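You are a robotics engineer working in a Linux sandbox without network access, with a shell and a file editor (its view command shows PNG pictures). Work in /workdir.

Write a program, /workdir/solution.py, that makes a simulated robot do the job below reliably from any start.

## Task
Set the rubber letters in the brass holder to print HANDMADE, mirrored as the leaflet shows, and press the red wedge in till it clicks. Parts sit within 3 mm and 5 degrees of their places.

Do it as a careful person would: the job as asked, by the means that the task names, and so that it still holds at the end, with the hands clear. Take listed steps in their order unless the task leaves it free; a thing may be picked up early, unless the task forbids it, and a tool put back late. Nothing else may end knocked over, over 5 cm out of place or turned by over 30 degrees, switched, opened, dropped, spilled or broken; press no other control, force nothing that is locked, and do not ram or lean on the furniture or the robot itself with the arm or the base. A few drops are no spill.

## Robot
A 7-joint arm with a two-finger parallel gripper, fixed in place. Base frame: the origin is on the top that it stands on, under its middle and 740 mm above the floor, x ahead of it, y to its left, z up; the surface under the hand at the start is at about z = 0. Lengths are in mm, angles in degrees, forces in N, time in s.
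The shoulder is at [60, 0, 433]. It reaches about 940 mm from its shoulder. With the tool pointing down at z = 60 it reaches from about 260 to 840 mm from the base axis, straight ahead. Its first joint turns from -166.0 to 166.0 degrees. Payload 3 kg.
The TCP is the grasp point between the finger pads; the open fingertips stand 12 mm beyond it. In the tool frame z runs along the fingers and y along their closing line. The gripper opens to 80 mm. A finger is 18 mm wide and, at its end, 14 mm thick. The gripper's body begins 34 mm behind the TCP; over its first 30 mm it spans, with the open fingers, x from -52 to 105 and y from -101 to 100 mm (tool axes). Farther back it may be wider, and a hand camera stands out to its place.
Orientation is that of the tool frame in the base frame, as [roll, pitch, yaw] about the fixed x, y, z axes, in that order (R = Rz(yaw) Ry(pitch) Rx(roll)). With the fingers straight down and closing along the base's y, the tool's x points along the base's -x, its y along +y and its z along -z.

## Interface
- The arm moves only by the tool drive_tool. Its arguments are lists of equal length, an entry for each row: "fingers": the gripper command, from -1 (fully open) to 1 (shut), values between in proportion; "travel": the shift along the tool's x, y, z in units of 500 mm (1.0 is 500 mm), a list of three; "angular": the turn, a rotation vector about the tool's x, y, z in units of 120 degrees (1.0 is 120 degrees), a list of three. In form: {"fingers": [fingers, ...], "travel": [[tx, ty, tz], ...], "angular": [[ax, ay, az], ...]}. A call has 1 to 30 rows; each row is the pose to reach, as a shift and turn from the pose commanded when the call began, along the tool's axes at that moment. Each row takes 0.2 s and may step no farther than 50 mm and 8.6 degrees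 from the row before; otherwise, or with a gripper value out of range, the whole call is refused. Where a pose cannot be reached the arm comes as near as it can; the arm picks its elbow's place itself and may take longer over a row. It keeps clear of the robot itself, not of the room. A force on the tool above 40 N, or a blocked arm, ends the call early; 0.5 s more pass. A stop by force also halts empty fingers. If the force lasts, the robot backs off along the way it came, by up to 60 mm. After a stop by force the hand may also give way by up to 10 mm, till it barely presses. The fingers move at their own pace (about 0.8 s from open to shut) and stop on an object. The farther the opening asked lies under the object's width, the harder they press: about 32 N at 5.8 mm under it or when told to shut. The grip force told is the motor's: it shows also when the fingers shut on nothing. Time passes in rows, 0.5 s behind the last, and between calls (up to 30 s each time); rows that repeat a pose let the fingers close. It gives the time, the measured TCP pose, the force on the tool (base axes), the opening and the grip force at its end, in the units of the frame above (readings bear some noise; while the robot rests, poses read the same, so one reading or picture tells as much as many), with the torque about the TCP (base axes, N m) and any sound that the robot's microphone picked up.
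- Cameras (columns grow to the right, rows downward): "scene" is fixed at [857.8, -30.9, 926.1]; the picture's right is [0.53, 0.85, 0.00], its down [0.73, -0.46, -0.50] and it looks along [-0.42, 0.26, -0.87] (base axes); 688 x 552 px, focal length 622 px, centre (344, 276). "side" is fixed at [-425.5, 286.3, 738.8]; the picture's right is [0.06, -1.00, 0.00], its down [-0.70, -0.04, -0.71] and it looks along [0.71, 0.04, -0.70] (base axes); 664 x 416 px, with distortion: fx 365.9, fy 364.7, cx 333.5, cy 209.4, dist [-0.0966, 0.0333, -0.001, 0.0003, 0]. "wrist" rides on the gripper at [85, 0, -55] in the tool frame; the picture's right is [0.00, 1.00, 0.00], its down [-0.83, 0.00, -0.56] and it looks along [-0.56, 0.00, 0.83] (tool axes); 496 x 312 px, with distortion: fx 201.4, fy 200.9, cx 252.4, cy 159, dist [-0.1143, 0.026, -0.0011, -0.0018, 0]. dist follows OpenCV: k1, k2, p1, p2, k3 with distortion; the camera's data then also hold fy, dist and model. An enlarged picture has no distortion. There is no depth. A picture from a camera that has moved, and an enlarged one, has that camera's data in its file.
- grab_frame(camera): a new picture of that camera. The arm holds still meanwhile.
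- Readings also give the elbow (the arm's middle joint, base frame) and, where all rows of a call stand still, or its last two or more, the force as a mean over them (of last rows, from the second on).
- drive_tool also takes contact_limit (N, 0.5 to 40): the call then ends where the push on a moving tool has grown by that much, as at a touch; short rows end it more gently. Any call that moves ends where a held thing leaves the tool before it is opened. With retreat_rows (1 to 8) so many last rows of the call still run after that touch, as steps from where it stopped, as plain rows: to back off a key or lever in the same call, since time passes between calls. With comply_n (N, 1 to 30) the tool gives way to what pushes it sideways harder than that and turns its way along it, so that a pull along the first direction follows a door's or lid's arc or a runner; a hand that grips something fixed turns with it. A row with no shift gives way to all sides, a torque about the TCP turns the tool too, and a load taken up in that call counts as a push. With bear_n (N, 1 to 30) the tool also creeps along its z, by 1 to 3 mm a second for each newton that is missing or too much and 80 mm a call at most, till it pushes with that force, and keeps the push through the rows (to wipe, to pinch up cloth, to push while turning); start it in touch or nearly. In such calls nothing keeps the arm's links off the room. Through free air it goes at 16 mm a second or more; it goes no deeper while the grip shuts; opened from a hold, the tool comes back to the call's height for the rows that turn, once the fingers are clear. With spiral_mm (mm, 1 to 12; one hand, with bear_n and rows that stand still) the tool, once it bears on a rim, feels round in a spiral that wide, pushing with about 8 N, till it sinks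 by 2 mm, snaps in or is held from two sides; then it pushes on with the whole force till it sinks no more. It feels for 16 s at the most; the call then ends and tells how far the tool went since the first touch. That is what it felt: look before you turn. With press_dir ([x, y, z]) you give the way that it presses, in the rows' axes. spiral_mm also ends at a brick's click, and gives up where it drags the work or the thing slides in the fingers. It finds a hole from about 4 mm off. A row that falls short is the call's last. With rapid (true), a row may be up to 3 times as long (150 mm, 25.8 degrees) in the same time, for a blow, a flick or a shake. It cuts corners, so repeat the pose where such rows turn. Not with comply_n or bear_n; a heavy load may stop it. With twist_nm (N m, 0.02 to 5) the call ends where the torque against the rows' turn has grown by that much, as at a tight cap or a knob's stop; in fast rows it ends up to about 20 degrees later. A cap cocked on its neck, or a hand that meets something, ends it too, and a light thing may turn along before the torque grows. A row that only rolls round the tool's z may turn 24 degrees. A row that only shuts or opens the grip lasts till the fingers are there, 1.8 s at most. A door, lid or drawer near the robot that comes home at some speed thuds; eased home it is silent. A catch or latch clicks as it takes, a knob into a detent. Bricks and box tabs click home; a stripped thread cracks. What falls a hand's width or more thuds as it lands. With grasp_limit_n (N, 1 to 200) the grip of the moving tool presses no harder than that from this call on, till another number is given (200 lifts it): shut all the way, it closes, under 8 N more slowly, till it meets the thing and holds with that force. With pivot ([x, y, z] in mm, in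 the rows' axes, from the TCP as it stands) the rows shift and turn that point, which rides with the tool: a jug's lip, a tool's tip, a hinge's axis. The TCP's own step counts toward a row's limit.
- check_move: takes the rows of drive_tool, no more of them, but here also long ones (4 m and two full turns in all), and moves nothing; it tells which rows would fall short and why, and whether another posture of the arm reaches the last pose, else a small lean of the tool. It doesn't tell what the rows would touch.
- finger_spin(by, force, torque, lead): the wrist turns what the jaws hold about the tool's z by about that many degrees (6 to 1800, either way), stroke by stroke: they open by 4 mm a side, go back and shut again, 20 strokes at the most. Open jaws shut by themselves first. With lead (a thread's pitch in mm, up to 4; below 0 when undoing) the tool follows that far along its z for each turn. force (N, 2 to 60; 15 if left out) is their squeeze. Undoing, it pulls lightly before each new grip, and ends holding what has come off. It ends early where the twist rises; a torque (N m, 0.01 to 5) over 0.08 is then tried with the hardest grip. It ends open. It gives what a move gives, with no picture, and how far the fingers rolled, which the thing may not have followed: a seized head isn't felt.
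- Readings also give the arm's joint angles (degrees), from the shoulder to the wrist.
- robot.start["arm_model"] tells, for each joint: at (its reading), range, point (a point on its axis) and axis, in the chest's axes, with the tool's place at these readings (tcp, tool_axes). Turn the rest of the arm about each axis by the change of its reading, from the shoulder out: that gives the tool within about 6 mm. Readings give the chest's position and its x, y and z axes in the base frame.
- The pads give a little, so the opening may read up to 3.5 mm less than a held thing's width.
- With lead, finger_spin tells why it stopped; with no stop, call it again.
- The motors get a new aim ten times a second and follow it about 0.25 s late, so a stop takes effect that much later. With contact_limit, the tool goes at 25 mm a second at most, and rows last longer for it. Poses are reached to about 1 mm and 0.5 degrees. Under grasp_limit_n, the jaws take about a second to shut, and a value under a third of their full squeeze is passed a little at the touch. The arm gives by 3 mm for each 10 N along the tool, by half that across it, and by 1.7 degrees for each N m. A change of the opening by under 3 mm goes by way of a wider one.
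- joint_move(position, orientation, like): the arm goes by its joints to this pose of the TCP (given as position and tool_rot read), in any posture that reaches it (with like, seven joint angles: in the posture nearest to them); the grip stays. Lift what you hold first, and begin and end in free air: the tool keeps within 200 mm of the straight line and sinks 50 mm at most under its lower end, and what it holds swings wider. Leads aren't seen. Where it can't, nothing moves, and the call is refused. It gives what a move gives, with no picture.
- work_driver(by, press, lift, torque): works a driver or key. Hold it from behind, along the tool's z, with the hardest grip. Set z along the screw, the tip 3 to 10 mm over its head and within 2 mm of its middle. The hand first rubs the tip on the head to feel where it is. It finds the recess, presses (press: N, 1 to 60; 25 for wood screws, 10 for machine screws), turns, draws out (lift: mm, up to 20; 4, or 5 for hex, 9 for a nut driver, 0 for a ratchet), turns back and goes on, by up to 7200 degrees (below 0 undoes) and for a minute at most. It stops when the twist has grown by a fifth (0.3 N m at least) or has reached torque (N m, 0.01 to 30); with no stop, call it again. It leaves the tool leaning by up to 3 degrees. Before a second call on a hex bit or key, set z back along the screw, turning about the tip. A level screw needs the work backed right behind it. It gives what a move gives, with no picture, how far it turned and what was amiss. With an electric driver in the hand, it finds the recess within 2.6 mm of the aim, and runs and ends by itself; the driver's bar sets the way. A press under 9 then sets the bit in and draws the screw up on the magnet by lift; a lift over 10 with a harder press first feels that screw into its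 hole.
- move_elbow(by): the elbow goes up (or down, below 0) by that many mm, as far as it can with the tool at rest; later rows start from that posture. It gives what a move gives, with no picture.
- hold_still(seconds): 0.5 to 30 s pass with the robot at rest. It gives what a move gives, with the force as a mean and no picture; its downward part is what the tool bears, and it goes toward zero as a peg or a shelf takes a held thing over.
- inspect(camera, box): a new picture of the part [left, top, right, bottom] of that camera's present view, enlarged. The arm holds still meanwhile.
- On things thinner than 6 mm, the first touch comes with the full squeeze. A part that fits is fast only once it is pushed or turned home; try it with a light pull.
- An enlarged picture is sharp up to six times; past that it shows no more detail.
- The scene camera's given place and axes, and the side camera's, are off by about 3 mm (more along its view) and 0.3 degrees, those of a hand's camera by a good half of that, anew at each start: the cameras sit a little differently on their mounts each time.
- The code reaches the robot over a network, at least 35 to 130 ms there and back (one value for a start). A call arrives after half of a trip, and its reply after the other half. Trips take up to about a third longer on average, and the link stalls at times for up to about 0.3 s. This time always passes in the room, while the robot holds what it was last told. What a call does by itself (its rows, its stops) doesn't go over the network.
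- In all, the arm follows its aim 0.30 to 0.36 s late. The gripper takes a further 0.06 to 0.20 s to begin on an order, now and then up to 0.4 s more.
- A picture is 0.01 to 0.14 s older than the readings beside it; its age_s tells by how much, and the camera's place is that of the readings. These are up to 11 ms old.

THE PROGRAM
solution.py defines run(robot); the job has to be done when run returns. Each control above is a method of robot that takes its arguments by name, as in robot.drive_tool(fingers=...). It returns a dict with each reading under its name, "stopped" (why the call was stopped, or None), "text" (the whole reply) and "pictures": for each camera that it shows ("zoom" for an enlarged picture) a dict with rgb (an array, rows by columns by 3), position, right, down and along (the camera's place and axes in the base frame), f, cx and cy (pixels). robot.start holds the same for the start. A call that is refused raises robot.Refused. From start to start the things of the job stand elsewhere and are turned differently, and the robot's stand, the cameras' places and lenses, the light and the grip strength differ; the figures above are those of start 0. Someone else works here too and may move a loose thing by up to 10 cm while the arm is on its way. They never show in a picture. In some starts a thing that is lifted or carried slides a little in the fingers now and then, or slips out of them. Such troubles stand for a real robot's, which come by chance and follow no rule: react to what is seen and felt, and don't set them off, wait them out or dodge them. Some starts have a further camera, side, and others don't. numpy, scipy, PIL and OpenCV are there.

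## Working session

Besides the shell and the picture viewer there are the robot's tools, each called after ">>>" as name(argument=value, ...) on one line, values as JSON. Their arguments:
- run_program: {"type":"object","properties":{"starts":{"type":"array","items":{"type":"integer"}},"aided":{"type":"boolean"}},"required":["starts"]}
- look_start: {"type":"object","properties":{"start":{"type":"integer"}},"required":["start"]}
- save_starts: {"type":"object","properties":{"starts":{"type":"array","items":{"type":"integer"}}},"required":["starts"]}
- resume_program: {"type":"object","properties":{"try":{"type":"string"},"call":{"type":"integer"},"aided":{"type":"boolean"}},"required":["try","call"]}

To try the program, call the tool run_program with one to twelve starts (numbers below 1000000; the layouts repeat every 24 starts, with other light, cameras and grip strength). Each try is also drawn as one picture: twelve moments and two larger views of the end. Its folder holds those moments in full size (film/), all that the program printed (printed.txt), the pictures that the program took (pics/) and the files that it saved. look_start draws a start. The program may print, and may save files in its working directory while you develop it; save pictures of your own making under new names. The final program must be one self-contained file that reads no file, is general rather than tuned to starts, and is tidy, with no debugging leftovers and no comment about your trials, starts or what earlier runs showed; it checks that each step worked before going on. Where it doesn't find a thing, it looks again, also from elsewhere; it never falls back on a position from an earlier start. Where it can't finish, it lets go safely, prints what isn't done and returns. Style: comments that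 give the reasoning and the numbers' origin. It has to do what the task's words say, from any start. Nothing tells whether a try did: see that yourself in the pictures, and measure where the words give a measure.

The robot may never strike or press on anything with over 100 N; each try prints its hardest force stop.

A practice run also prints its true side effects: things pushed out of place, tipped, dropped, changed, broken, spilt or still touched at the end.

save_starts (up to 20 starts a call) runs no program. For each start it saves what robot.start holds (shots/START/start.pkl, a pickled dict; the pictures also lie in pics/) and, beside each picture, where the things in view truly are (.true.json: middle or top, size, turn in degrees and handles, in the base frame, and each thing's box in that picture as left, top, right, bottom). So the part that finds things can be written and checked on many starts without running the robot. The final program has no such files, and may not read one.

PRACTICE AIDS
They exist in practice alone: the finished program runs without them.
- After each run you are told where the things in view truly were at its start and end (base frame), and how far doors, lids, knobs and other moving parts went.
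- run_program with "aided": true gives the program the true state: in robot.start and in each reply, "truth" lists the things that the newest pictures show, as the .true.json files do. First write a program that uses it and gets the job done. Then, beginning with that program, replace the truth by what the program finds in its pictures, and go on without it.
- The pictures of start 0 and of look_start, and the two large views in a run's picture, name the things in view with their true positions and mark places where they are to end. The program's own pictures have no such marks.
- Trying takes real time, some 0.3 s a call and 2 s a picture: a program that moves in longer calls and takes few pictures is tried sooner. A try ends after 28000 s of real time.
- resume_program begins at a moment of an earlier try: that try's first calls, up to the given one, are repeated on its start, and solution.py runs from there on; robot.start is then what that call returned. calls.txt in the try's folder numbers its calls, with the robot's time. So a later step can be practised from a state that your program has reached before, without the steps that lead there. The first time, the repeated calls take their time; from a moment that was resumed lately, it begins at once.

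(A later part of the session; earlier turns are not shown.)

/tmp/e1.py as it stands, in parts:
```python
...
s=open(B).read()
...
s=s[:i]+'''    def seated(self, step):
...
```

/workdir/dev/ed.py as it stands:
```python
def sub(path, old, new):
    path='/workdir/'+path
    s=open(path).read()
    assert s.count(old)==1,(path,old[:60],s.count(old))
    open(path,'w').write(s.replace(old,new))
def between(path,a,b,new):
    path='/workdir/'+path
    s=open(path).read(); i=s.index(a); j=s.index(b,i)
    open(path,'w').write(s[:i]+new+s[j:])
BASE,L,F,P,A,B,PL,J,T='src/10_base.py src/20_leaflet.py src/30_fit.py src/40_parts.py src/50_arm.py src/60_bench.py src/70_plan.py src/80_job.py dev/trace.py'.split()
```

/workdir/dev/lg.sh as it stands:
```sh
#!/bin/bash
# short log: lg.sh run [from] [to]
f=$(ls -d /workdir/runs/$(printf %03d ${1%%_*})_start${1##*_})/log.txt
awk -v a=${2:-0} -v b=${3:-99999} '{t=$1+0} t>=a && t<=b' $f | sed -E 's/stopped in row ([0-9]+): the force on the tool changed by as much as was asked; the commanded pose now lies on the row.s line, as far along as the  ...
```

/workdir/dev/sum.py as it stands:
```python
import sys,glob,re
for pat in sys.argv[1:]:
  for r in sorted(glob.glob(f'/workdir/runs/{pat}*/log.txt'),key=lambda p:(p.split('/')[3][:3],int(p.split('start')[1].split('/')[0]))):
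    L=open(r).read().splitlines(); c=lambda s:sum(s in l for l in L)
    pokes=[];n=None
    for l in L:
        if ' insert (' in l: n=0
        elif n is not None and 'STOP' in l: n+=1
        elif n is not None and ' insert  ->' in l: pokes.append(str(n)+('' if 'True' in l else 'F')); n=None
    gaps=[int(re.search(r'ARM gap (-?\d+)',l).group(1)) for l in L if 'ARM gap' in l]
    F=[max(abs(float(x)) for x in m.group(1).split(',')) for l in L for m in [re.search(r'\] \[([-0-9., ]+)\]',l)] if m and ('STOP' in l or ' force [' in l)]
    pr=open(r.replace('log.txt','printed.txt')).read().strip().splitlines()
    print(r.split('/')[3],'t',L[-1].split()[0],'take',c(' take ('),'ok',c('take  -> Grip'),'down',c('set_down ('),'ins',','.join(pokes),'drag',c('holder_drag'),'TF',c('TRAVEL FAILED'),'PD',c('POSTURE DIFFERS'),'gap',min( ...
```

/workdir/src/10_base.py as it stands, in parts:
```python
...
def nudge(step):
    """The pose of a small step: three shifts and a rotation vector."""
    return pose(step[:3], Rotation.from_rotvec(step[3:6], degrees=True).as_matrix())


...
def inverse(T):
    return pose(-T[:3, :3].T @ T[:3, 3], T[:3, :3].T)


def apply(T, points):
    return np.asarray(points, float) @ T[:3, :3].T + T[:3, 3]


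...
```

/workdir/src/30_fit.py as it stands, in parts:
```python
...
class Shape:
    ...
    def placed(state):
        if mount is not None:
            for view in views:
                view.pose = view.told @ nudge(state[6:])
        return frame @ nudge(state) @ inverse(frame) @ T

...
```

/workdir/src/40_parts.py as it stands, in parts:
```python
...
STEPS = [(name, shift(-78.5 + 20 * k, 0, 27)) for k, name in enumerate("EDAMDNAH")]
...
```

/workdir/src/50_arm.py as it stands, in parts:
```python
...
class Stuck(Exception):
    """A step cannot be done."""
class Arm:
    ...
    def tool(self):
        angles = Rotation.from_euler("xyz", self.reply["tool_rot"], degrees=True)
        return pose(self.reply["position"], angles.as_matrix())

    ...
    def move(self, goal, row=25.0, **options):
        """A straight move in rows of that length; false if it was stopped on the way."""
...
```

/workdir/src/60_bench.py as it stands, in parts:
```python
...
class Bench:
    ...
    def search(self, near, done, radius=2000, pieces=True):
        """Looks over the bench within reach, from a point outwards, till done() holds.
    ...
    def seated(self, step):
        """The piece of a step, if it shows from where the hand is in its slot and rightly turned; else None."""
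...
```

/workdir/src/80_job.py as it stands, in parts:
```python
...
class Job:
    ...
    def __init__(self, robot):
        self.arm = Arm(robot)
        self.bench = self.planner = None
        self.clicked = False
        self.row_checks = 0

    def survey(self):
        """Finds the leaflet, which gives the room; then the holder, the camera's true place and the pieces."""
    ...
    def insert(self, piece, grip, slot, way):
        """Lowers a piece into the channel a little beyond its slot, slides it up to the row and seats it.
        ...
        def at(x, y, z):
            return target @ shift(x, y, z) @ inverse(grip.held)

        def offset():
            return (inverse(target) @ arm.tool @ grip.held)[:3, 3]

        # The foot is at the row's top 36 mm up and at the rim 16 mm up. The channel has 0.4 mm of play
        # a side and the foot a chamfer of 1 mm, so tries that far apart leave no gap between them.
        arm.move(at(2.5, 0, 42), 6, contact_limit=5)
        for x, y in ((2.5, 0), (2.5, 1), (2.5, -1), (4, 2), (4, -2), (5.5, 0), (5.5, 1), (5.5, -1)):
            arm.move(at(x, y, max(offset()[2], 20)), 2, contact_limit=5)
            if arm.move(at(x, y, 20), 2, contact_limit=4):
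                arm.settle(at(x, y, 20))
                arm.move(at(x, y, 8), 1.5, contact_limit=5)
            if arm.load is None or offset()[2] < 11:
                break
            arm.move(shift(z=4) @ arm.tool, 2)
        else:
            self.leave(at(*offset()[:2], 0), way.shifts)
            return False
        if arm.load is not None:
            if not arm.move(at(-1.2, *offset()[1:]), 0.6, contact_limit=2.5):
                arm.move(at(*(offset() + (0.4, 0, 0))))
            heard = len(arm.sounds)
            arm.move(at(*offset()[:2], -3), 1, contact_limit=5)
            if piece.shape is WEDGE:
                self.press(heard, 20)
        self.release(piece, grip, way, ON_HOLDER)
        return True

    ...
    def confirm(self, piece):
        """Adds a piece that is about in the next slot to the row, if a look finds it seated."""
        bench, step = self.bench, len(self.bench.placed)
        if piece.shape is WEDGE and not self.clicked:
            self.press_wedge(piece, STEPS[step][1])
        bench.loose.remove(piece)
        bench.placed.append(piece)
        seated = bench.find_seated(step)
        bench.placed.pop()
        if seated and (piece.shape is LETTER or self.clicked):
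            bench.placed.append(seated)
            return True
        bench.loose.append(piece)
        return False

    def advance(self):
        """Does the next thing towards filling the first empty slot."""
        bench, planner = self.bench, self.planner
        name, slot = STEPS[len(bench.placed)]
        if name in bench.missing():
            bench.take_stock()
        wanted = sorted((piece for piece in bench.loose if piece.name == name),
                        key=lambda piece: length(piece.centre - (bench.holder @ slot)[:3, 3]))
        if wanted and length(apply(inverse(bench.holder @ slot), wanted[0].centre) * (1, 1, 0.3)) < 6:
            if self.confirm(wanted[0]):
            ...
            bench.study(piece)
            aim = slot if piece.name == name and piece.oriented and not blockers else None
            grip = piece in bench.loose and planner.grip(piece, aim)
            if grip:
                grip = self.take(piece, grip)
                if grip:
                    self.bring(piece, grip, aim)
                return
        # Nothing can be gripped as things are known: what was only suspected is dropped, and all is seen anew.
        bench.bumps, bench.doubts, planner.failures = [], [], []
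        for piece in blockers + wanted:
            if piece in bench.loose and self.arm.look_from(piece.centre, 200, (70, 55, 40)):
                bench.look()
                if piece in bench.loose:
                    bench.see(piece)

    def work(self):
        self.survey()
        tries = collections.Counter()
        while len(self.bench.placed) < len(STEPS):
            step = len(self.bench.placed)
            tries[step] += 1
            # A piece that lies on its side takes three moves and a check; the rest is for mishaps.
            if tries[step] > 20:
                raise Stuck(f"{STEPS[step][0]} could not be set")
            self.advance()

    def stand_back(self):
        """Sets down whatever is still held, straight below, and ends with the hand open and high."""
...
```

```bash
cd /workdir/dev; W=210 SKIP="ARM|fit |examine|study|see_hold|advance|take \(|bring|seated|STOP" ./lg.sh 21_45 250 800 | head -90
```

```text
 253.5 look -> view loose DAAHSTNORwM doubts ()
 253.5 insert (<D [229.3 69. 18.1] up[0.0, 0.0, 1.0] n3 0.60>, Grip(w20 [ 7. 0.8 18.1 0. -143.9 0 ] J[ 34. 19. -5. 163. -14. 38. -1.]), [-58.5 0. 27. 0. 0. 0. ], (([0 0. 28.], [0 0. 63.]), [ 62.1 26.7 -3.5 141.
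 272.1 force [246.4, 253.0, 43.6] [0.3, 3.0, 0.4]
 278.4 insert -> True 
 278.4 confirm (<D? [245.5 246. 25.5] up[0.0, 0.0, 1.0] n0 0.60>)
 278.4 confirm -> True 
 278.4 grip -> Grip(w20 [ 0. 0. 11. 180. 0. 0.] J[ 41. 32. 0 132. 0 16. -26.]) 
 288.1 look -> view loose DAAHSTNORwM doubts ()
 289.4 see -> True #65 <A [445.1 337.2 18.1] up[0.0, 0.0, 1.0] n2 0.60> truth ter a err [ 0.1 -1.8 0.1]
 293.0 see -> True #66 <A [445.4 337.8 18.3] up[0.0, 0.0, 1.0] n3 0.59> truth ter a err [ 0.4 -1.2 0.3]
 305.3 take -> Grip(w20 [ -0.7 0 10.5 -180. 0. -0.3] J[ 41. 32. 0 132. 0 16. -26.]) 
 305.3 place -> Place([ 382.4 261. 18. 0 0 -120. ] False) 
 309.2 look -> view loose DAHSTNORwM doubts ()
 309.2 set_down (<A [445.4 337.8 18.3] up[0.0, 0.0, 1.0] n3 0.59>, Grip(w20 [ 0.5 -1.5 9.3 -180. 0 0.4] J[ 41. 32. 0 132. 0 16. -26.]), Place([ 382.4 261. 18. 0 0 -120. ] False))
 324.2 see -> True #69 <A [381.9 261.4 18.2] up[0.0, 0.0, 1.0] n1 0.59> truth ter a err [-0.1 -0.6 0.2]
 324.2 grip -> Grip(w20 [ 0 0. 11. 180. 0. 0.] J[ 40. 25. -1. 149. 0 7. -21.]) 
 334.5 look -> view loose DAHSTNORwMA doubts ()
 335.9 see -> True #71 <A [382. 261.4 18.2] up[0.0, 0.0, 1.0] n2 0.59> truth ter a err [ 0. -0.6 0.2]
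 339.6 see -> True #72 <A [382.5 261.6 18.3] up[0.0, 0.0, 1.0] n3 0.59> truth ter a err [ 0.5 -0.4 0.3]
 351.9 take -> Grip(w20 [ 0.5 0 11.2 -180. 0. 0.1] J[ 40. 25. -1. 149. 0 7. -21.]) 
 351.9 place -> Place([ 438.5 205.1 18. 0 0 -144. ] False) 
 353.6 look -> view loose DAHSTNORwM doubts ()
 353.6 set_down (<A [382.5 261.6 18.3] up[0.0, 0.0, 1.0] n3 0.59>, Grip(w20 [ 1.5 -1.5 10.3 -180. 0. 1.1] J[ 40. 25. -1. 149. 0 7. -21.]), Place([ 438.5 205.1 18. 0 0 -144. ] False))
 369.9 see -> True #75 <A [434.6 201.7 24.2] up[0.0, 0.0, 1.0] n1 0.60> truth ter a err [-2.4 -3.3 6.2]
 369.9 grip -> Grip(w20 [ 0 0. 11. 180. 0. 0.] J[ 28. 26. 0. 147. 0. 8. -8.]) 
 379.1 look -> view loose DAHSTNORwMA doubts ()
 380.4 see -> True #77 <A [434.5 201.8 24.2] up[0.0, 0.0, 1.0] n2 0.60> truth ter a err [-2.5 -3.2 6.2]
 383.7 see -> True #78 <A [434.6 201.6 24.3] up[0.0, 0.0, 1.0] n3 0.60> truth ter a err [-2.4 -3.4 6.3]
 395.6 take -> Grip(w20 [ 0.2 0 11.6 -180. 0. -0.1] J[ 28. 26. 0. 147. 0. 8. -8.]) 
 395.6 place -> Place([ 522.6 37.1 18. 0 0 -168. ] False) 
 399.3 look -> view loose DAHSTNORwM doubts ()
 399.3 set_down (<A [434.6 201.6 24.3] up[0.0, 0.0, 1.0] n3 0.60>, Grip(w20 [ 3.8 -1.2 16.3 -180. 0. -0.4] J[ 28. 26. 0. 147. 0. 8. -8.]), Place([ 522.6 37.1 18. 0 0 -168. ] False))
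 415.5 see -> True #81 <A [520.7 36.3 24.2] up[0.0, 0.0, 1.0] n1 0.59> truth ter a err [-3.3 -1.7 6.2]
 415.5 grip -> Grip(w20 [ 0 0 11. 180. 0. 0.] J[ 31. 35. -1. 125. -1. 21. -17.]) 
 424.8 look -> view loose DAHSTNORwMA doubts ()
 424.8 see -> True #83 <D [524.8 222.7 24.2] up[0.0, 0.0, 1.0] n2 0.60> truth ter d err [-0.2 -2.3 0.2]
 427.4 see -> True #84 <A [526.7 277.2 24. ] up[0.0, 0.0, 1.0] n2 0.58> truth ter a err [-0.3 -1.8 0. ]
 430.9 see -> True #85 <A [527.4 278. 24.2] up[0.0, 0.0, 1.0] n3 0.58> truth ter a err [ 0.4 -1. 0.2]
 443.2 take -> Grip(w20 [ -1.3 0 11.8 180. 0 0.3] J[ 31. 35. -1. 125. -1. 21. -17.]) 
 443.2 place -> Place([ 410.3 317. 18. 0 0 -120. ] False) 
 447.2 look -> view loose DHSTNORwMA doubts ()
 447.2 set_down (<A [527.4 278. 24.2] up[0.0, 0.0, 1.0] n3 0.58>, Grip(w20 [ 0.5 -1.5 11. 180. 0 -2.6] J[ 31. 35. -1. 125. -1. 21. -17.]), Place([ 410.3 317. 18. 0 0 -120. ] False))
 463.7 see -> True #88 <A [409.9 316.6 18.2] up[0.0, 0.0, 1.0] n1 0.60> truth ter a err [-0.1 -1.4 0.2]
 463.7 grip -> Grip(w20 [ 0. 0 11. 180. 0. 0.] J[ 42. 29. 0 139. 0 13. -19.]) 
 472.9 look -> view loose DHSTNORwMAA doubts ()
 474.3 see -> True #90 <A [410.1 316.7 18.2] up[0.0, 0.0, 1.0] n2 0.60> truth ter a err [ 0.1 -1.3 0.2]
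 477.9 see -> True #91 <A [410.4 317.1 18.3] up[0.0, 0.0, 1.0] n3 0.59> truth ter a err [ 0.4 -0.9 0.3]
 490.2 take -> Grip(w20 [ -0.6 0. 11.2 180. 0 0 ] J[ 42. 29. 0 139. 0 13. -19.]) 
 490.2 place -> Place([ 354.4 261. 18. 0 0 -120. ] False) 
 493.5 look -> view loose DHSTNORwMA doubts ()
 493.5 set_down (<A [410.4 317.1 18.3] up[0.0, 0.0, 1.0] n3 0.59>, Grip(w20 [ 0.1 -1.1 10.2 180. 0 -0.1] J[ 42. 29. 0 139. 0 13. -19.]), Place([ 354.4 261. 18. 0 0 -120. ] False))
 508.0 see -> True #94 <A [354. 260.9 18.2] up[0.0, 0.0, 1.0] n1 0.61> truth ter a err [ 0. -1.1 0.2]
 508.0 grip -> Grip(w20 [ 0. 0 11. 180. 0. 0.] J[ 42. 24. -1. 153. 0 4. -18.]) 
 518.2 look -> view loose DHSTNORwMAA doubts ()
 519.5 see -> True #96 <A [354.1 260.9 18.2] up[0.0, 0.0, 1.0] n2 0.60> truth ter a err [ 0.1 -1.1 0.2]
 523.0 see -> True #97 <A [354.5 261.1 18.2] up[0.0, 0.0, 1.0] n3 0.59> truth ter a err [ 0.5 -0.9 0.2]
 535.8 take -> Grip(w20 [ 0.2 0 11.9 180. 0 0.2] J[ 42. 24. -1. 153. 0 4. -18.]) 
 535.8 place -> Place([ 410.5 205. 18. 0 0 -120. ] False) 
 537.3 look -> view loose DHSTNORwMA doubts ()
 537.3 set_down (<A [354.5 261.1 18.2] up[0.0, 0.0, 1.0] n3 0.59>, Grip(w20 [ 1. -1.5 10.9 180. 0 -1.7] J[ 42. 24. -1. 153. 0 4. -18.]), Place([ 410.5 205. 18. 0 0 -120. ] False))
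 551.7 see -> True #100 <A [408.8 201.9 24.2] up[0.0, 0.0, 1.0] n1 0.60> truth ter a err [-1.2 -4.1 6.2]
 551.7 grip -> Grip(w20 [ 0. 0 11. 180. 0. 0.] J[ 31. 25. -1. 151. 0 5. -30.]) 
 562.0 look -> view loose DHSTNORwMAA doubts ()
 563.5 see -> True #102 <A [408.8 201.9 24.2] up[0.0, 0.0, 1.0] n2 0.60> truth ter a err [-1.2 -4.1 6.2]
 567.1 see -> True #103 <A [408.8 201.7 24.3] up[0.0, 0.0, 1.0] n3 0.60> truth ter a err [-1.2 -4.3 6.3]
 579.5 take -> Grip(w20 [ 1. 0 11.6 180. 0 0.4] J[ 31. 25. -1. 151. 0 5. -30.]) 
 579.5 place -> Place([ 466.5 149.1 18. 0 0 -120. ] False) 
 581.1 look -> view loose DHSTNORwMA doubts ()
 581.1 set_down (<A [408.8 201.7 24.3] up[0.0, 0.0, 1.0] n3 0.60>, Grip(w20 [ 4.5 -1. 16.5 180. 0 -0.7] J[ 31. 25. -1. 151. 0 5. -30.]), Place([ 466.5 149.1 18. 0 0 -120. ] False))
 598.1 see -> True #106 <A [464.9 146.4 24.2] up[0.0, 0.0, 1.0] n1 0.59> truth ter a err [-1.1 -3.6 6.2]
 598.1 grip -> Grip(w20 [ 0. 0 11. 180. 0. 0.] J[ 21. 26. -1. 146. -1. 9. -39.]) 
 609.0 look -> view loose DHSTNORwMAA doubts ()
 609.0 see -> True #108 <N? [423.3 91.8 18.1] up[0.0, 0.0, 1.0] n2 0.60> truth ter n err [ 0.3 -1.2 0.1]
 611.5 see -> True #109 <A [465. 146.4 24.3] up[0.0, 0.0, 1.0] n2 0.59> truth ter a err [-1. -3.6 6.3]
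 615.0 see -> True #110 <A [464.9 146.2 24.3] up[0.0, 0.0, 1.0] n3 0.59> truth ter a err [-1.1 -3.8 6.3]
 628.2 take -> Grip(w20 [ -0.9 0 11.5 180. 0 -0.3] J[ 21. 26. -1. 146. -1. 9. -39.]) 
 628.2 place -> Place([ 550.5 121.2 18. 0 0 -120. ] False) 
 629.9 look -> view loose DHSTNORwMA doubts ()
 629.9 set_down (<A [464.9 146.2 24.3] up[0.0, 0.0, 1.0] n3 0.59>, Grip(w20 [ 3.6 -1.1 16.5 180. 0 -1. ] J[ 21. 26. -1. 146. -1. 9. -39.]), Place([ 550.5 121.2 18. 0 0 -120. ] False))
 647.3 see -> True #113 <A [550.8 120.2 18.2] up[0.0, 0.0, 1.0] n1 0.60> truth ter a err [-0.2 -0.8 0.2]
 647.3 grip -> Grip(w20 [ 0 0 11. 180. 0. 0.] J[ 14. 32. -1. 132. -1. 16. -45.]) 
 658.9 look -> view loose DHSTNORwMAA doubts ()
 660.1 see -> True #115 <A [551. 120.2 18.3] up[0.0, 0.0, 1.0] n2 0.60> truth ter a err [0 -0.8 0.3]
 663.9 see -> True #116 <A [551.4 120.4 18.3] up[0.0, 0.0, 1.0] n3 0.60> truth ter a err [ 0.4 -0.6 0.3]
 676.4 take -> Grip(w20 [ 0.1 0 10.8 180. 0 0.7] J[ 14. 32. -1. 132. -1. 16. -45.]) 
 676.4 place -> Place([ 606.6 65.2 18. 0 0 -120. ] False) 
 678.0 look -> view loose DHSTNORwMA doubts ()
 678.0 set_down (<A [551.4 120.4 18.3] up[0.0, 0.0, 1.0] n3 0.60>, Grip(w20 [ 0.8 -1.3 10. 180. 0. 0. ] J[ 14. 32. -1. 132. -1. 16. -45.]), Place([ 606.6 65.2 18. 0 0 -120. ] False))
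 692.6 see -> True #119 <A [605.4 65.7 18.2] up[0.0, 0.0, 1.0] n1 0.60> truth ter a err [ 0.4 -1.3 0.2]
 692.6 grip -> Grip(w20 [ 0 0. 11. 180. 0. 0.] J[ 4. 29. 0. 140. 0. 12. -7.]) 
```

```bash
cd /workdir/dev; W=210 SKIP="ARM|fit |examine|study|see_hold|advance|take \(|bring|seated|STOP" ./lg.sh 21_29 330 800 | head -80
```

```text
 340.5 look -> view loose DTSHRwAON doubts ()
 341.8 see -> True #67 <D [387.5 391.8 18.2] up[0.0, 0.0, 1.0] n2 0.56> truth ter d err [ 0.5 -0.2 0.2]
 345.4 see -> True #68 <D [387.6 391.9 18.2] up[0.0, 0.0, 1.0] n3 0.54> truth ter d err [ 0.6 -0.1 0.2]
 357.6 take -> Grip(w20 [ -0.1 0 12. 0 179.9 0. ] J[ 50. 33. 0. 131. 0. 16. -39.]) 
 357.6 place -> Place([124.6 542.9 18. 0. 0. 120. ] False) 
 361.5 look -> view loose TSHRwAON doubts ()
 361.5 set_down (<D [387.6 391.9 18.2] up[0.0, 0.0, 1.0] n3 0.54>, Grip(w20 [ -0.5 0.7 12.7 0. -179.9 0 ] J[ 50. 33. 0. 131. 0. 16. -39.]), Place([124.6 542.9 18. 0. 0. 120. ] False))
 376.6 see -> True #71 <D [124.9 542.6 18.1] up[0.0, 0.0, 1.0] n1 0.56> truth ter d err [ 0.9 -0.4 0.1]
 376.6 grip -> Grip(w20 [ 0 0 11. 0. 180. 0.] J[ 83. 36. 0 124. 0 20. -37.]) 
 385.6 look -> view loose TSHRwAOND doubts ()
 386.6 see -> True #73 <D [124.9 542.5 18.1] up[0.0, 0.0, 1.0] n2 0.56> truth ter d err [ 0.9 -0.5 0.1]
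 390.3 see -> True #74 <D [124.8 542.5 18.1] up[0.0, 0.0, 1.0] n3 0.55> truth ter d err [ 0.8 -0.5 0.1]
 402.2 take -> Grip(w20 [ 1.2 0. 10.3 0. -179.8 0 ] J[ 83. 36. 0 124. 0 20. -37.]) 
 402.2 place -> Place([ 40.6 542.3 18. 0. 0. 120. ] False) 
 403.6 look -> view loose TSHRwAON doubts ()
 403.6 set_down (<D [124.8 542.5 18.1] up[0.0, 0.0, 1.0] n3 0.55>, Grip(w20 [ 0.5 0.5 10.7 0 179.7 0. ] J[ 83. 36. 0 124. 0 20. -37.]), Place([ 40.6 542.3 18. 0. 0. 120. ] False))
 418.4 see -> True #77 <D [ 41.2 542.5 18.1] up[0.0, 0.0, 1.0] n1 0.56> truth ter d err [ 1.2 -0.5 0.1]
 418.4 grip -> Grip(w20 [ 0 0. 11. 0. 180. 0.] J[ 92. 35. 0 125. 0 20. -28.]) 
 427.9 look -> view loose TSHRwAOND doubts ()
 429.0 see -> True #79 <D [ 41.1 542.6 18.1] up[0.0, 0.0, 1.0] n2 0.56> truth ter d err [ 1.1 -0.4 0.1]
 432.6 see -> True #80 <D [ 41.1 542.6 18.1] up[0.0, 0.0, 1.0] n3 0.54> truth ter d err [ 1.1 -0.4 0.1]
 445.2 take -> Grip(w20 [ -0.5 0. 9.9 0 179.8 0 ] J[ 92. 35. 0 125. 0 20. -28.]) 
 445.2 place -> Place([ 41.2 458.3 18. 0. 0. 120. ] False) 
 448.6 look -> view loose TSHRwAON doubts ()
 448.6 set_down (<D [ 41.1 542.6 18.1] up[0.0, 0.0, 1.0] n3 0.54>, Grip(w20 [ -1.7 0.4 10.7 0 179.1 0 ] J[ 92. 35. 0 125. 0 20. -28.]), Place([ 41.2 458.3 18. 0. 0. 120. ] False))
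 463.1 see -> True #83 <D [ 42.4 457.9 18.1] up[0.0, 0.0, 1.0] n1 0.55> truth ter d err [ 0.4 -0.1 0.1]
 463.1 grip -> Grip(w20 [ 0 0 11. 0. 180. 0.] J[ 93. 28. 0 142. 0 10. -27.]) 
 471.9 look -> view loose TSHRwAOND doubts ()
 473.0 see -> True #85 <D [ 42.5 457.8 18.1] up[0.0, 0.0, 1.0] n2 0.55> truth ter d err [ 0.5 -0.2 0.1]
 476.4 see -> True #86 <D [ 42.4 457.7 18.2] up[0.0, 0.0, 1.0] n3 0.54> truth ter d err [ 0.4 -0.3 0.2]
 489.1 take -> Grip(w20 [ -0.2 0. 11.7 0 180. 0 ] J[ 93. 28. 0 142. 0 10. -27.]) 
 489.1 place -> Place([208.6 543.6 18. 0. 0. 96. ] False) 
 492.6 look -> view loose TSHRwAON doubts ()
 492.6 set_down (<D [ 42.4 457.7 18.2] up[0.0, 0.0, 1.0] n3 0.54>, Grip(w20 [ -0.9 0.7 12. 0 179.5 0 ] J[ 93. 28. 0 142. 0 10. -27.]), Place([208.6 543.6 18. 0. 0. 96. ] False))
 507.0 see -> True #89 <D [208.8 542.5 18.1] up[0.0, 0.0, 1.0] n1 0.54> truth ter d err [ 0.8 -0.5 0.1]
 507.0 grip -> Grip(w20 [ 0 0 11. 0. 180. 0.] J[ 75. 37. 0 121. 0 22. -22.]) 
 516.6 look -> view loose TSHRwAOND doubts ()
 517.7 see -> True #91 <D [208.8 542.5 18.1] up[0.0, 0.0, 1.0] n2 0.54> truth ter d err [ 0.8 -0.5 0.1]
 521.3 see -> True #92 <D [208.8 542.6 18.1] up[0.0, 0.0, 1.0] n3 0.53> truth ter d err [ 0.8 -0.4 0.1]
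 533.8 take -> Grip(w20 [ 1.9 0. 9.7 0. -179.9 0. ] J[ 75. 37. 0 121. 0 22. -22.]) 
 533.8 place -> Place([151.9 627.1 18. 0. 0. 96. ] False) 
 537.3 look -> view loose TSHRwAON doubts ()
 537.3 set_down (<D [208.8 542.6 18.1] up[0.0, 0.0, 1.0] n3 0.53>, Grip(w20 [ 1.9 0.7 10.2 0 179.5 0 ] J[ 75. 37. 0 121. 0 22. -22.]), Place([151.9 627.1 18. 0. 0. 96. ] False))
 552.2 see -> True #95 <D [151.1 627.3 18.1] up[0.0, 0.0, 1.0] n1 0.56> truth ter d err [ 1.1 -0.7 0.1]
 552.2 grip -> Grip(w20 [ 0 0 11. 0. 180. 0.] J[ 82. 45. 0 105. 0 31. -14.]) 
 561.5 look -> view loose TSHRwAOND doubts ()
 562.7 see -> True #97 <D [151. 627.4 18.1] up[0.0, 0.0, 1.0] n2 0.56> truth ter d err [ 1. -0.6 0.1]
 566.2 see -> True #98 <D [151.1 627.2 18.2] up[0.0, 0.0, 1.0] n3 0.54> truth ter d err [ 1.1 -0.8 0.2]
 578.4 take -> Grip(w20 [ 0.1 0. 11.9 0 179.8 0 ] J[ 82. 45. 0 105. 0 31. -14.]) 
 578.4 place -> Place([ 67.9 626.5 18. 0. 0. 96. ] False) 
 579.8 look -> view loose TSHRwAON doubts ()
 579.8 set_down (<D [151.1 627.2 18.2] up[0.0, 0.0, 1.0] n3 0.54>, Grip(w20 [ -0.9 0.7 12.4 0 179.4 0 ] J[ 82. 45. 0 105. 0 31. -14.]), Place([ 67.9 626.5 18. 0. 0. 96. ] False))
 594.2 see -> True #101 <D [ 69. 626.9 18.1] up[0.0, 0.0, 1.0] n1 0.58> truth ter d err [ 1. -0.1 0.1]
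 594.2 grip -> Grip(w20 [ 0. 0 11. 0. 180. 0.] J[ 89. 44. 0 106. 0 30. -7.]) 
 605.7 look -> view loose TSHRwAOND doubts ()
 606.8 see -> True #103 <D [ 68.8 626.9 18.1] up[0.0, 0.0, 1.0] n2 0.57> truth ter d err [ 0.8 -0.1 0.1]
 610.5 see -> True #104 <D [ 68.8 626.7 18.1] up[0.0, 0.0, 1.0] n3 0.55> truth ter d err [ 0.8 -0.3 0.1]
 623.4 take -> Grip(w20 [ 0.3 0. 11. 0 179.4 0 ] J[ 89. 44. 0 106. 0 30. -7.]) 
 623.4 place -> Place([ 11.5 682.1 18. 0. 0. 96. ] False) 
 625.0 look -> view loose TSHRwAON doubts ()
 625.0 set_down (<D [ 68.8 626.7 18.1] up[0.0, 0.0, 1.0] n3 0.55>, Grip(w20 [ -0.5 0.6 10.9 0 179. 0 ] J[ 89. 44. 0 106. 0 30. -7.]), Place([ 11.5 682.1 18. 0. 0. 96. ] False))
 639.8 see -> True #107 <D [ 10.8 681.7 18.1] up[0.0, 0.0, 1.0] n1 0.57> truth ter d err [ 0.8 -0.3 0.1]
 639.8 grip -> Grip(w20 [ 0 0 11. 0. 180. 0.] J[94. 52. 0 91. 0 38. -2.]) 
 650.9 look -> view loose TSHRwAOND doubts ()
 652.0 see -> True #109 <D [ 10.8 681.5 18.1] up[0.0, 0.0, 1.0] n2 0.57> truth ter d err [ 0.8 -0.5 0.1]
 655.9 see -> True #110 <D [ 10.8 681.5 18.2] up[0.0, 0.0, 1.0] n3 0.55> truth ter d err [ 0.8 -0.5 0.2]
 668.4 take -> Grip(w20 [ -0.9 0 10.7 0 179.9 0 ] J[94. 52. 0 91. 0 38. -2.]) 
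 668.4 place -> Place([ 95.3 710.7 18. 0. 0. 96. ] False) 
 670.0 look -> view loose TSHRwAON doubts ()
 670.0 set_down (<D [ 10.8 681.5 18.2] up[0.0, 0.0, 1.0] n3 0.55>, Grip(w20 [ -1.3 0.7 10.6 0 179.7 0 ] J[94. 52. 0 91. 0 38. -2.]), Place([ 95.3 710.7 18. 0. 0. 96. ] False))
 684.2 see -> True #113 <D [ 96.5 710.9 18.1] up[0.0, 0.0, 1.0] n1 0.57> truth ter d err [ 0.5 -0.1 0.1]
 684.2 grip -> Grip(w20 [ 0 0 11. 0. 180. 0.] J[87. 56. 0 82. 0 42. -9.]) 
 696.4 look -> view loose TSHRwAOND doubts ()
 697.5 see -> True #115 <D [ 96.4 711. 18.1] up[0.0, 0.0, 1.0] n2 0.56> truth ter d err [0.4 0. 0.1]
 701.2 see -> True #116 <D [ 96.3 711. 18.1] up[0.0, 0.0, 1.0] n3 0.55> truth ter d err [ 0.3 0 0.1]
 713.8 take -> Grip(w20 [ -0.5 0 11.5 0 180. 0 ] J[87. 56. 0 82. 0 42. -9.]) 
 713.8 place -> Place([179.3 711.4 18. 0. 0. 72. ] False) 
 715.4 look -> view loose TSHRwAON doubts ()
 715.4 set_down (<D [ 96.3 711. 18.1] up[0.0, 0.0, 1.0] n3 0.55>, Grip(w20 [ -2.1 1. 12.3 0 179.1 0 ] J[87. 56. 0 82. 0 42. -9.]), Place([179.3 711.4 18. 0. 0. 72. ] False))
 730.2 see -> True #119 <D [179.4 710.6 18.2] up[0.0, 0.0, 1.0] n1 0.57> truth ter d err [ 0.4 -0.4 0.2]
```

```bash
cd /workdir/dev; W=210 SKIP="ARM|examine|study" ./lg.sh 21_45 240 279 | head -40;  W=210 SKIP="ARM|examine|study" ./lg.sh 21_29 285 332 | head -40
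```

```text
 241.9 take -> Grip(w20 [ 9.6 0. 14.5 0. -140. 0 ] J[ 34. 19. -5. 163. -14. 38. -1.]) 
 241.9 bring (<D [229.3 69. 18.1] up[0.0, 0.0, 1.0] n3 0.60>, Grip(w20 [ 9.6 0. 14.5 0. -140. 0 ] J[ 34. 19. -5. 163. -14. 38. -1.]), [-58.5 0. 27. 0. 0. 0. ])
 241.9 place -> Place([244.3 244.2 27. 0 0. 74.9] True) 
 241.9 find_holder (-1)
 247.4 fit fit_holder #[60] [-0.4 0.1 0. 0. 0. -0.1] 0.68 ()
 247.4 track_holder -> True [259.9 300.6 0. 0 0. 75. ] err [ 0.9 -1.4] -0.0
 247.4 place -> Place([244.7 244.1 27. 0 0. 75. ] True) 
 253.5 look -> view loose DAAHSTNORwM doubts ()
 253.5 see_hold (<D [229.3 69. 18.1] up[0.0, 0.0, 1.0] n3 0.60>, Grip(w20 [ 9.6 0. 14.5 0. -140. 0 ] J[ 34. 19. -5. 163. -14. 38. -1.]))
 253.5 fit refit #[62] [-0.6 -0.3 6.2 0.1 -1.5 0. ] 0.41 ()
 253.5 fit refit #[62] [-0.6 -0.3 6.2 0.1 -1.5 0. ] 0.41 ()
 253.5 see_hold -> Grip(w20 [ 7. 0.8 18.1 0. -143.9 0 ] J[ 34. 19. -5. 163. -14. 38. -1.]) 
 253.5 insert (<D [229.3 69. 18.1] up[0.0, 0.0, 1.0] n3 0.60>, Grip(w20 [ 7. 0.8 18.1 0. -143.9 0 ] J[ 34. 19. -5. 163. -14. 38. -1.]), [-58.5 0. 27. 0. 0. 0. ], (([0 0. 28.], [0 0. 63.]), [ 62.1 26.7 -3.5 141.
 268.1 STOP touch r6 [246.1, 252.4, 53.6] [-0.3, 1.2, -0.4] 19.3 []
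 272.1 force [246.4, 253.0, 43.6] [0.3, 3.0, 0.4]
 278.4 insert -> True 
 278.4 advance ()
 278.4 confirm (<D? [245.5 246. 25.5] up[0.0, 0.0, 1.0] n0 0.60>)
 278.4 seated (1)
 278.4 seated -> <D [245.7 246.6 27.1] up[0.0, 0.0, 1.0] n1 0.60> 
 278.4 confirm -> True 
 278.4 advance ()
 278.4 grip -> Grip(w20 [ 0. 0. 11. 180. 0. 0.] J[ 41. 32. 0 132. 0 16. -26.]) 
 278.4 take (<A [446. 333.2 18.1] up[0.0, 0.0, 1.0] n1 0.57>, Grip(w20 [ 0. 0. 11. 180. 0. 0.] J[ 41. 32. 0 132. 0 16. -26.]))
 286.7 see -> True #61 <M [300.5 591.7 18.2] up[0.0, 0.0, 1.0] n4 0.69> truth ter m err [ 0.5 -0.3 0.2]
 299.1 take -> Grip(w20 [ 3.6 0 12.4 180. 0 0.1] J[ 68. 45. 0 104. 0 31. -97.]) 
 299.1 bring (<M [300.5 591.7 18.2] up[0.0, 0.0, 1.0] n4 0.69>, Grip(w20 [ 3.6 0 12.4 180. 0 0.1] J[ 68. 45. 0 104. 0 31. -97.]), [-18.5 0. 27. 0. 0. 0. ])
 299.1 place -> Place([275.1 447.8 27. 0. 0 -2.2] True) 
 299.1 find_holder (1)
 301.0 fit fit_holder #[62] [ 0.1 0.5 0. 0 0. -0.3] 0.74 ()
 301.0 track_holder -> True [293.6 447. 0. 0. 0 -2.2] err [ 0.6 0 ] -0.2
 301.0 place -> Place([275.1 447.7 27. 0. 0 -2.2] True) 
 303.6 look -> view loose DTSHRwAON doubts ()
 303.6 see_hold (<M [300.5 591.7 18.2] up[0.0, 0.0, 1.0] n4 0.69>, Grip(w20 [ 3.6 0 12.4 180. 0 0.1] J[ 68. 45. 0 104. 0 31. -97.]))
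 303.6 fit refit #[64] [-0.5 0.1 -0.2 0. 0. 0.1] 0.90 ()
 303.6 see_hold -> Grip(w20 [ 4.1 -0.1 12.6 180. 0 0.1] J[ 68. 45. 0 104. 0 31. -97.]) 
 303.6 insert (<M [300.5 591.7 18.2] up[0.0, 0.0, 1.0] n4 0.69>, Grip(w20 [ 4.1 -0.1 12.6 180. 0 0.1] J[ 68. 45. 0 104. 0 31. -97.]), [-18.5 0. 27. 0. 0. 0. ], (([0 0 28.], [0 0 63.]), [ 64. 31.2 -0.1 134.3 -0.
 318.1 STOP touch r5 [280.0, 448.1, 47.3] [-0.2, -0.7, 0.5] 19.8 []
 321.8 STOP touch r11 [281.7, 448.0, 39.5] [-0.6, -0.6, 0.8] 19.8 []
 328.6 insert -> True 
 328.6 advance ()
 328.6 confirm (<M? [277.6 448.3 26.9] up[0.0, 0.0, 1.0] n0 0.69>)
 328.6 seated (3)
 328.6 seated -> <M [277.8 448.2 27.1] up[0.0, 0.0, 1.0] n1 0.52> 
 328.6 confirm -> True 
 328.6 advance ()
 328.6 grip -> Grip(w20 [ 0. 0 11. 0. 180. 0.] J[ 50. 33. 0. 131. 0. 16. -39.]) 
 328.6 take (<D [388. 391.6 18.1] up[0.0, 0.0, 1.0] n1 0.58>, Grip(w20 [ 0. 0 11. 0. 180. 0.] J[ 50. 33. 0. 131. 0. 16. -39.]))
```

```bash
cd /workdir/dev; cat > t_gap.py <<'EOF'
from lib import *
import re,os
rows=[]
for d in sorted(glob.glob('/workdir/runs/02?_start*')):
    H=None; stops=[]; held=None
    for l in open(d+'/log.txt'):
        m=re.search(r'(track_holder|spot_holder).*-> True \[([^\]]*)\]',l)
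        if m: H=nudge(np.array(m.group(2).split(),float))
        m=re.search(r'insert \(.*Grip\(w\d+ \[([^\]]*)\].*\), \[([^\]]*)\], \(',l)
        if m: held=inverse(nudge(np.array(m.group(1).split(),float))); slot=nudge(np.array(m.group(2).split(),float)); stops=[]; T=H@slot; ins=True
        m=re.search(r'STOP stopped in row (\d+).*?\[([^\]]*)\]',l)
        if m and held is not None:
            p=np.array(m.group(2).split(','),float); tool=T@inverse(held); stops.append(T[:3,:3].T@(p-tool[:3,3]))
        m=re.search(r'confirm \(<\w+\?? \[([^\]]*)\].* n0',l)
        if m and held is not None: rel=apply(inverse(T),np.array(m.group(1).split(),float))
        m=re.search(r'seated +-> <(\w+)\?? \[([^\]]*)\]',l)
        if m and held is not None:
            got=apply(inverse(H@slot),np.array(m.group(2).split(),float)); sl=[s for s in stops if 4<s[2]<10.5 and s[0]<2]
            rows.append((len(sl)>0,sl[-1][0] if sl else -1.2,rel[0],got[0],m.group(1)=='wedge')); held=None
R=np.array(rows,float); R=R[R[:,4]==0]
for k in (0,1):
    r=R[R[:,0]==k]; print('stopped' if k else 'free',len(r)); print(np.percentile(np.c_[r[:,1:4],r[:,2]-r[:,1],r[:,3]-r[:,2]],[2,10,50,90,98],axis=0))
EOF
python t_gap.py
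```

```text
free 35
[[-1.2  -1.27 -0.86 -0.07 -2.41]
 [-1.2  -0.96 -0.72  0.24 -0.18]
 [-1.2  -0.46  0.19  0.74  0.3 ]
 [-1.2   0.4   0.67  1.6   0.95]
 [-1.2   3.24  1.08  4.44  1.26]]
stopped 142
[[-0.68 -0.18 -0.47 -0.23 -1.82]
 [-0.22  0.17  0.04  0.   -1.23]
 [ 0.34  0.8   0.6   0.48 -0.1 ]
 [ 1.05  1.69  1.37  1.07  0.33]
 [ 1.64  2.39  2.17  1.33  0.63]]
```

```bash
cd /workdir; cat > /tmp/e4.py <<'EOF'
import sys; sys.path.insert(0,'/workdir/dev')
from ed import *
sub(J,'''        self.row_checks = 0
''','''        self.row_checks = 0
        self.slack = 0.0  # how far the last piece of the row stands short of its slot
''')
sub(J,'''        arm.move(at(2.5, 0, 42), 6, contact_limit=5)
        for x, y in ((2.5, 0), (2.5, 1), (2.5, -1), (4, 2), (4, -2), (5.5, 0), (5.5, 1), (5.5, -1)):
''','''        entries = np.array([(0, 0), (0, 1), (0, -1), (1.5, 2), (1.5, -2), (3, 0), (3, 1), (3, -1)])
        entries += (max(self.slack + 1.5, 2.5), 0)
        arm.move(at(*entries[0], 42), 6, contact_limit=5)
        for x, y in entries:
''')
sub(J,'''            if not arm.move(at(-1.2, *offset()[1:]), 0.6, contact_limit=2.5):
                arm.move(at(*(offset() + (0.4, 0, 0))))
''','''            arm.move(at(-1.2, *offset()[1:]), 0.6, contact_limit=2.5)
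''')
sub(J,'''            bench.placed.append(seated)
            return True
''','''            # The next piece will push this one up to the row, so it is counted as in its very slot.
            target = bench.holder @ STEPS[step][1]
            self.slack, seated.pose = apply(inverse(target), seated.centre)[0], target
            bench.placed.append(seated)
            return True
''')
sub(J,'''        # Nothing can be gripped as things are known: what was only suspected is dropped, and all is seen anew.
        bench.bumps, bench.doubts, planner.failures = [], [], []
''','''        # Nothing can be gripped as things are known, so all is seen anew.
        self.drop_suspicions()
''')
sub(J,'''    def advance(self):
''','''    def drop_suspicions(self):
        """Forgets what was only suspected to be in the way; it may be what bars every plan."""
        self.bench.bumps, self.bench.doubts, self.planner.failures = [], [], []

    def advance(self):
''')
sub(J,'''                raise Stuck(f"{STEPS[step][0]} could not be set")
''','''                raise Stuck(f"{STEPS[step][0]} could not be set")
            if tries[step] % 5 == 0:
                self.drop_suspicions()
''')
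EOF
python /tmp/e4.py; cd dev; python sum.py 021
```

```text
021_start29 t 1227.6 take 24 ok 24 down 20 ins 2,2,2,2 drag 0 TF 0 PD 0 gap 99 F 3.5 stock 1 | Not finished: D could not pictures 185 real 1958 0
021_start31 t 720.5 take 10 ok 10 down 1 ins 2,2,2,2,4,2,1,1,1 drag 0 TF 0 PD 0 gap 99 F 5.3 stock 1 | HANDMADE is set, and the  pictures 129 real 1348 0
021_start33 t 922.6 take 15 ok 15 down 5 ins 2,2,2,2,1,1,1,2,1 drag 0 TF 0 PD 1 gap 99 F 2.1 stock 2 | HANDMADE is set, and the  pictures 159 real 1556 1
021_start35 t 1002.2 take 13 ok 13 down 3 ins 2,1,5,2,2,1,2,2,1 drag 0 TF 1 PD 3 gap 37 F 3.9 stock 2 | HANDMADE is set, and the  pictures 160 real 1741 1
021_start37 t 855.7 take 12 ok 12 down 3 ins 2,2,2,3,1,2,1,2,2 drag 0 TF 0 PD 1 gap 118 F 3.4 stock 2 | HANDMADE is set, and the  pictures 144 real 1491 0
021_start38 t 788.7 take 11 ok 11 down 2 ins 2,2,1,2,1,3,2,2,1 drag 0 TF 0 PD 2 gap -13 F 2.6 stock 1 | HANDMADE is set, and the  pictures 133 real 1396 0
021_start41 t 856.1 take 13 ok 12 down 3 ins 2,1,2,2,2,1,2,2,1 drag 0 TF 0 PD 1 gap -8 F 3.9 stock 2 | HANDMADE is set, and the  pictures 142 real 1486 0
021_start43 t 764.4 take 13 ok 12 down 0 ins 2,2,2,2,3,2,2,2,1 drag 0 TF 1 PD 1 gap 39 F 5.1 stock 4 | HANDMADE is set, and the  pictures 142 real 1387 3
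021_start45 t 1200.5 take 22 ok 22 down 20 ins 2,1 drag 0 TF 0 PD 1 gap 99 F 3.0 stock 1 | Not finished: A could not pictures 185 real 1948 0
021_start47 t 784.0 take 10 ok 10 down 1 ins 2,2,2,2,2,2,1,2,1 drag 0 TF 0 PD 3 gap 25 F 1.7 stock 1 | HANDMADE is set, and the  pictures 129 real 1452 0
021_start48 t 859.9 take 11 ok 10 down 0 ins 2,1,2,1,3,1,2,1,3 drag 1 TF 1 PD 5 gap 39 F 7.4 stock 2 | HANDMADE is set, and the  pictures 136 real 1494 1
021_start51 t 828.6 take 11 ok 10 down 1 ins 2,2,2,2,1,2,1,2,2 drag 0 TF 0 PD 2 gap 22 F 2.7 stock 1 | HANDMADE is set, and the  pictures 136 real 1530 0
```

```bash
cd /workdir/dev; for s in 38 41; do echo == $s; W=200 SKIP=xxx ./lg.sh 21_$s | grep -E -B3 -A2 "ARM gap -|ARM gap [0-3] " | head -30; done; echo; grep -h "POSTURE DIFFERS" ../runs/021*/log.txt | sed -E 's/ +/ /g' | cut -c1-150
```

```text
== 38
 205.9 look -> view loose ADwONMHTSA doubts ()
 207.1 see -> True #46 <A [-45.8 335.7 18.1] up[0.0, 0.0, 1.0] n2 0.58> truth ter a err [0.2 0.7 0.1]
 210.5 see -> True #47 <A [-45.9 335.8 18.1] up[0.0, 0.0, 1.0] n3 0.57> truth ter a err [0.1 0.8 0.1]
 216.3 ARM gap -13 call [123. 44. -25. 143. -75. -17. -42.] [-48.0, 334.3, 29.7]
 217.6 ARM gap -13 call [123. 44. -25. 143. -75. -17. -42.] [-48.0, 334.2, 29.7]
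 218.8 ARM gap -13 call [123. 44. -25. 143. -75. -17. -42.] [-48.0, 334.2, 29.7]
 223.2 take -> Grip(w20 [ 2.5 0. 11.6 0. 179.9 0 ] J[ 86. 23. 9. 155. -59. 4. -67.]) 
 223.2 bring (<A [-45.9 335.8 18.1] up[0.0, 0.0, 1.0] n3 0.57>, Grip(w20 [ 2.5 0. 11.6 0. 179.9 0 ] J[ 86. 23. 9. 155. -59. 4. -67.]), [-38.5 0. 27. 0. 0. 0. ])
== 41
 survey ()
 locate_leaflet -> ([298.4 422.5 0. 0. 0. 1.2], 0.73) 
 18.0 ARM gap -8 call [ 64. -27. 3. 159. 15. 43. 1.] [194.1, 353.0, 357.8]
 22.7 locate_leaflet -> ([300. 424.2 0. 0. 0. 1.2], 0.78) 
 22.7 square_to_wall -> [300. 424.2 0. 0. 0. 0.2] 

 87.9 POSTURE DIFFERS [ 85.6 -0.6 -2.2 158.8 -21.9 3. -155. ] [ 63.4 -0.7 20.2 158.8 -21.4 3.3 -155. ]
 61.5 POSTURE DIFFERS [ 26.5 25.4 1.9 167.2 -0.3 -13.1 -60.2] [ 29. 25.4 -2.7 167.1 -9.2 -13.2 -53.2]
 114.4 POSTURE DIFFERS [ 108.5 -0.9 -3. 158.6 -29.1 3.8 -145.7] [ 97.6 -1. 8.1 158.7 -28.5 3.8 -146.3]
 324.7 POSTURE DIFFERS [ 35.4 20.2 0.4 167.6 0.6 -7.8 101. ] [ 34.6 20.3 4.6 167.2 13.2 -7.4 91.5]
 19.4 POSTURE DIFFERS [ 35.7 -1.8 2.5 143. 26.2 35.7 -89.6] [ 13.7 -1.9 24.6 142.9 27.2 35.8 -90.4]
 691.9 POSTURE DIFFERS [ 82.5 21.9 -20.5 162.6 4.4 -10.5 44.7] [ 78.2 21.9 -11. 161.4 27.2 -10.6 26.2]
 774.2 POSTURE DIFFERS [ 82.5 21.9 -20.5 162.6 4.4 -10.5 44.7] [ 77. 21.8 -9.1 161. 31.2 -10.7 22.8]
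 292.9 POSTURE DIFFERS [ 38.7 10.7 0.5 166.8 -0.4 -8.5 -0.4] [ 41.7 10.8 -4.8 166.5 -9.9 -8.1 7. ]
 610.0 POSTURE DIFFERS [ 25.5 20.2 0.9 167.4 -4.8 -8. -189.9] [ 26. 20.1 -1.9 167.1 -13.3 -7.5 -183.5]
 138.5 POSTURE DIFFERS [ 83.2 3.1 1.4 167.8 13.5 19.6 -168.4] [ 72.2 3.1 11.8 167.7 10.6 19.8 -166.5]
 95.8 POSTURE DIFFERS [ 37.4 3.4 -8. 156.7 -41.1 19.4 108.3] [ 28.5 3.5 0.5 156.7 -42. 19.3 108.8]
 429.3 POSTURE DIFFERS [ 14.3 20.4 -11.2 167.9 -26.2 -8.6 -182.8] [ 12.8 20.1 -7.6 168.6 -17.4 -8.8 -189.5]
 460.4 POSTURE DIFFERS [ 50.8 25.9 2.7 156.9 -6.9 -12.4 -189.8] [ 54.3 25.9 -3.4 156.2 -20.2 -12.3 -178.4]
 45.4 POSTURE DIFFERS [ 35.4 -2.2 2.5 159.8 26. 39.1 -152.5] [ 21.3 -2.3 17. 159.9 26.9 39.1 -152.9]
 95.1 POSTURE DIFFERS [ 15. -0.2 3.5 160. 31.9 26.7 -131. ] [ 26.6 -0.3 -8.3 160. 31.6 26.8 -130.6]
 118.4 POSTURE DIFFERS [ 108.9 -2.3 -2.9 160.2 -33. 3.8 -141.4] [ 95.6 -2.5 11. 160.3 -30.8 3.9 -142.7]
 464.6 POSTURE DIFFERS [112.4 8.7 -5. 138.8 -35.4 29.9 -81.9] [104.2 8.6 3.2 138.6 -37.2 30.7 -80.8]
 608.6 POSTURE DIFFERS [ 49.6 21.1 -11.1 168. -25. -9.7 -39. ] [ 42.8 20.6 4. 168.9 8.3 -9.7 -64.5]
 115.7 POSTURE DIFFERS [ 96.6 0.2 -4.2 155.9 -37.1 6.6 -131.3] [ 73.6 0.3 18.9 155.7 -37.1 7.2 -131.4]
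 784.3 POSTURE DIFFERS [ 7.8 14.7 -15.5 166.4 -81.3 -3.9 -15.7] [ 17.6 15.1 -23.9 167.5 -75.8 -6. -19.6]
```

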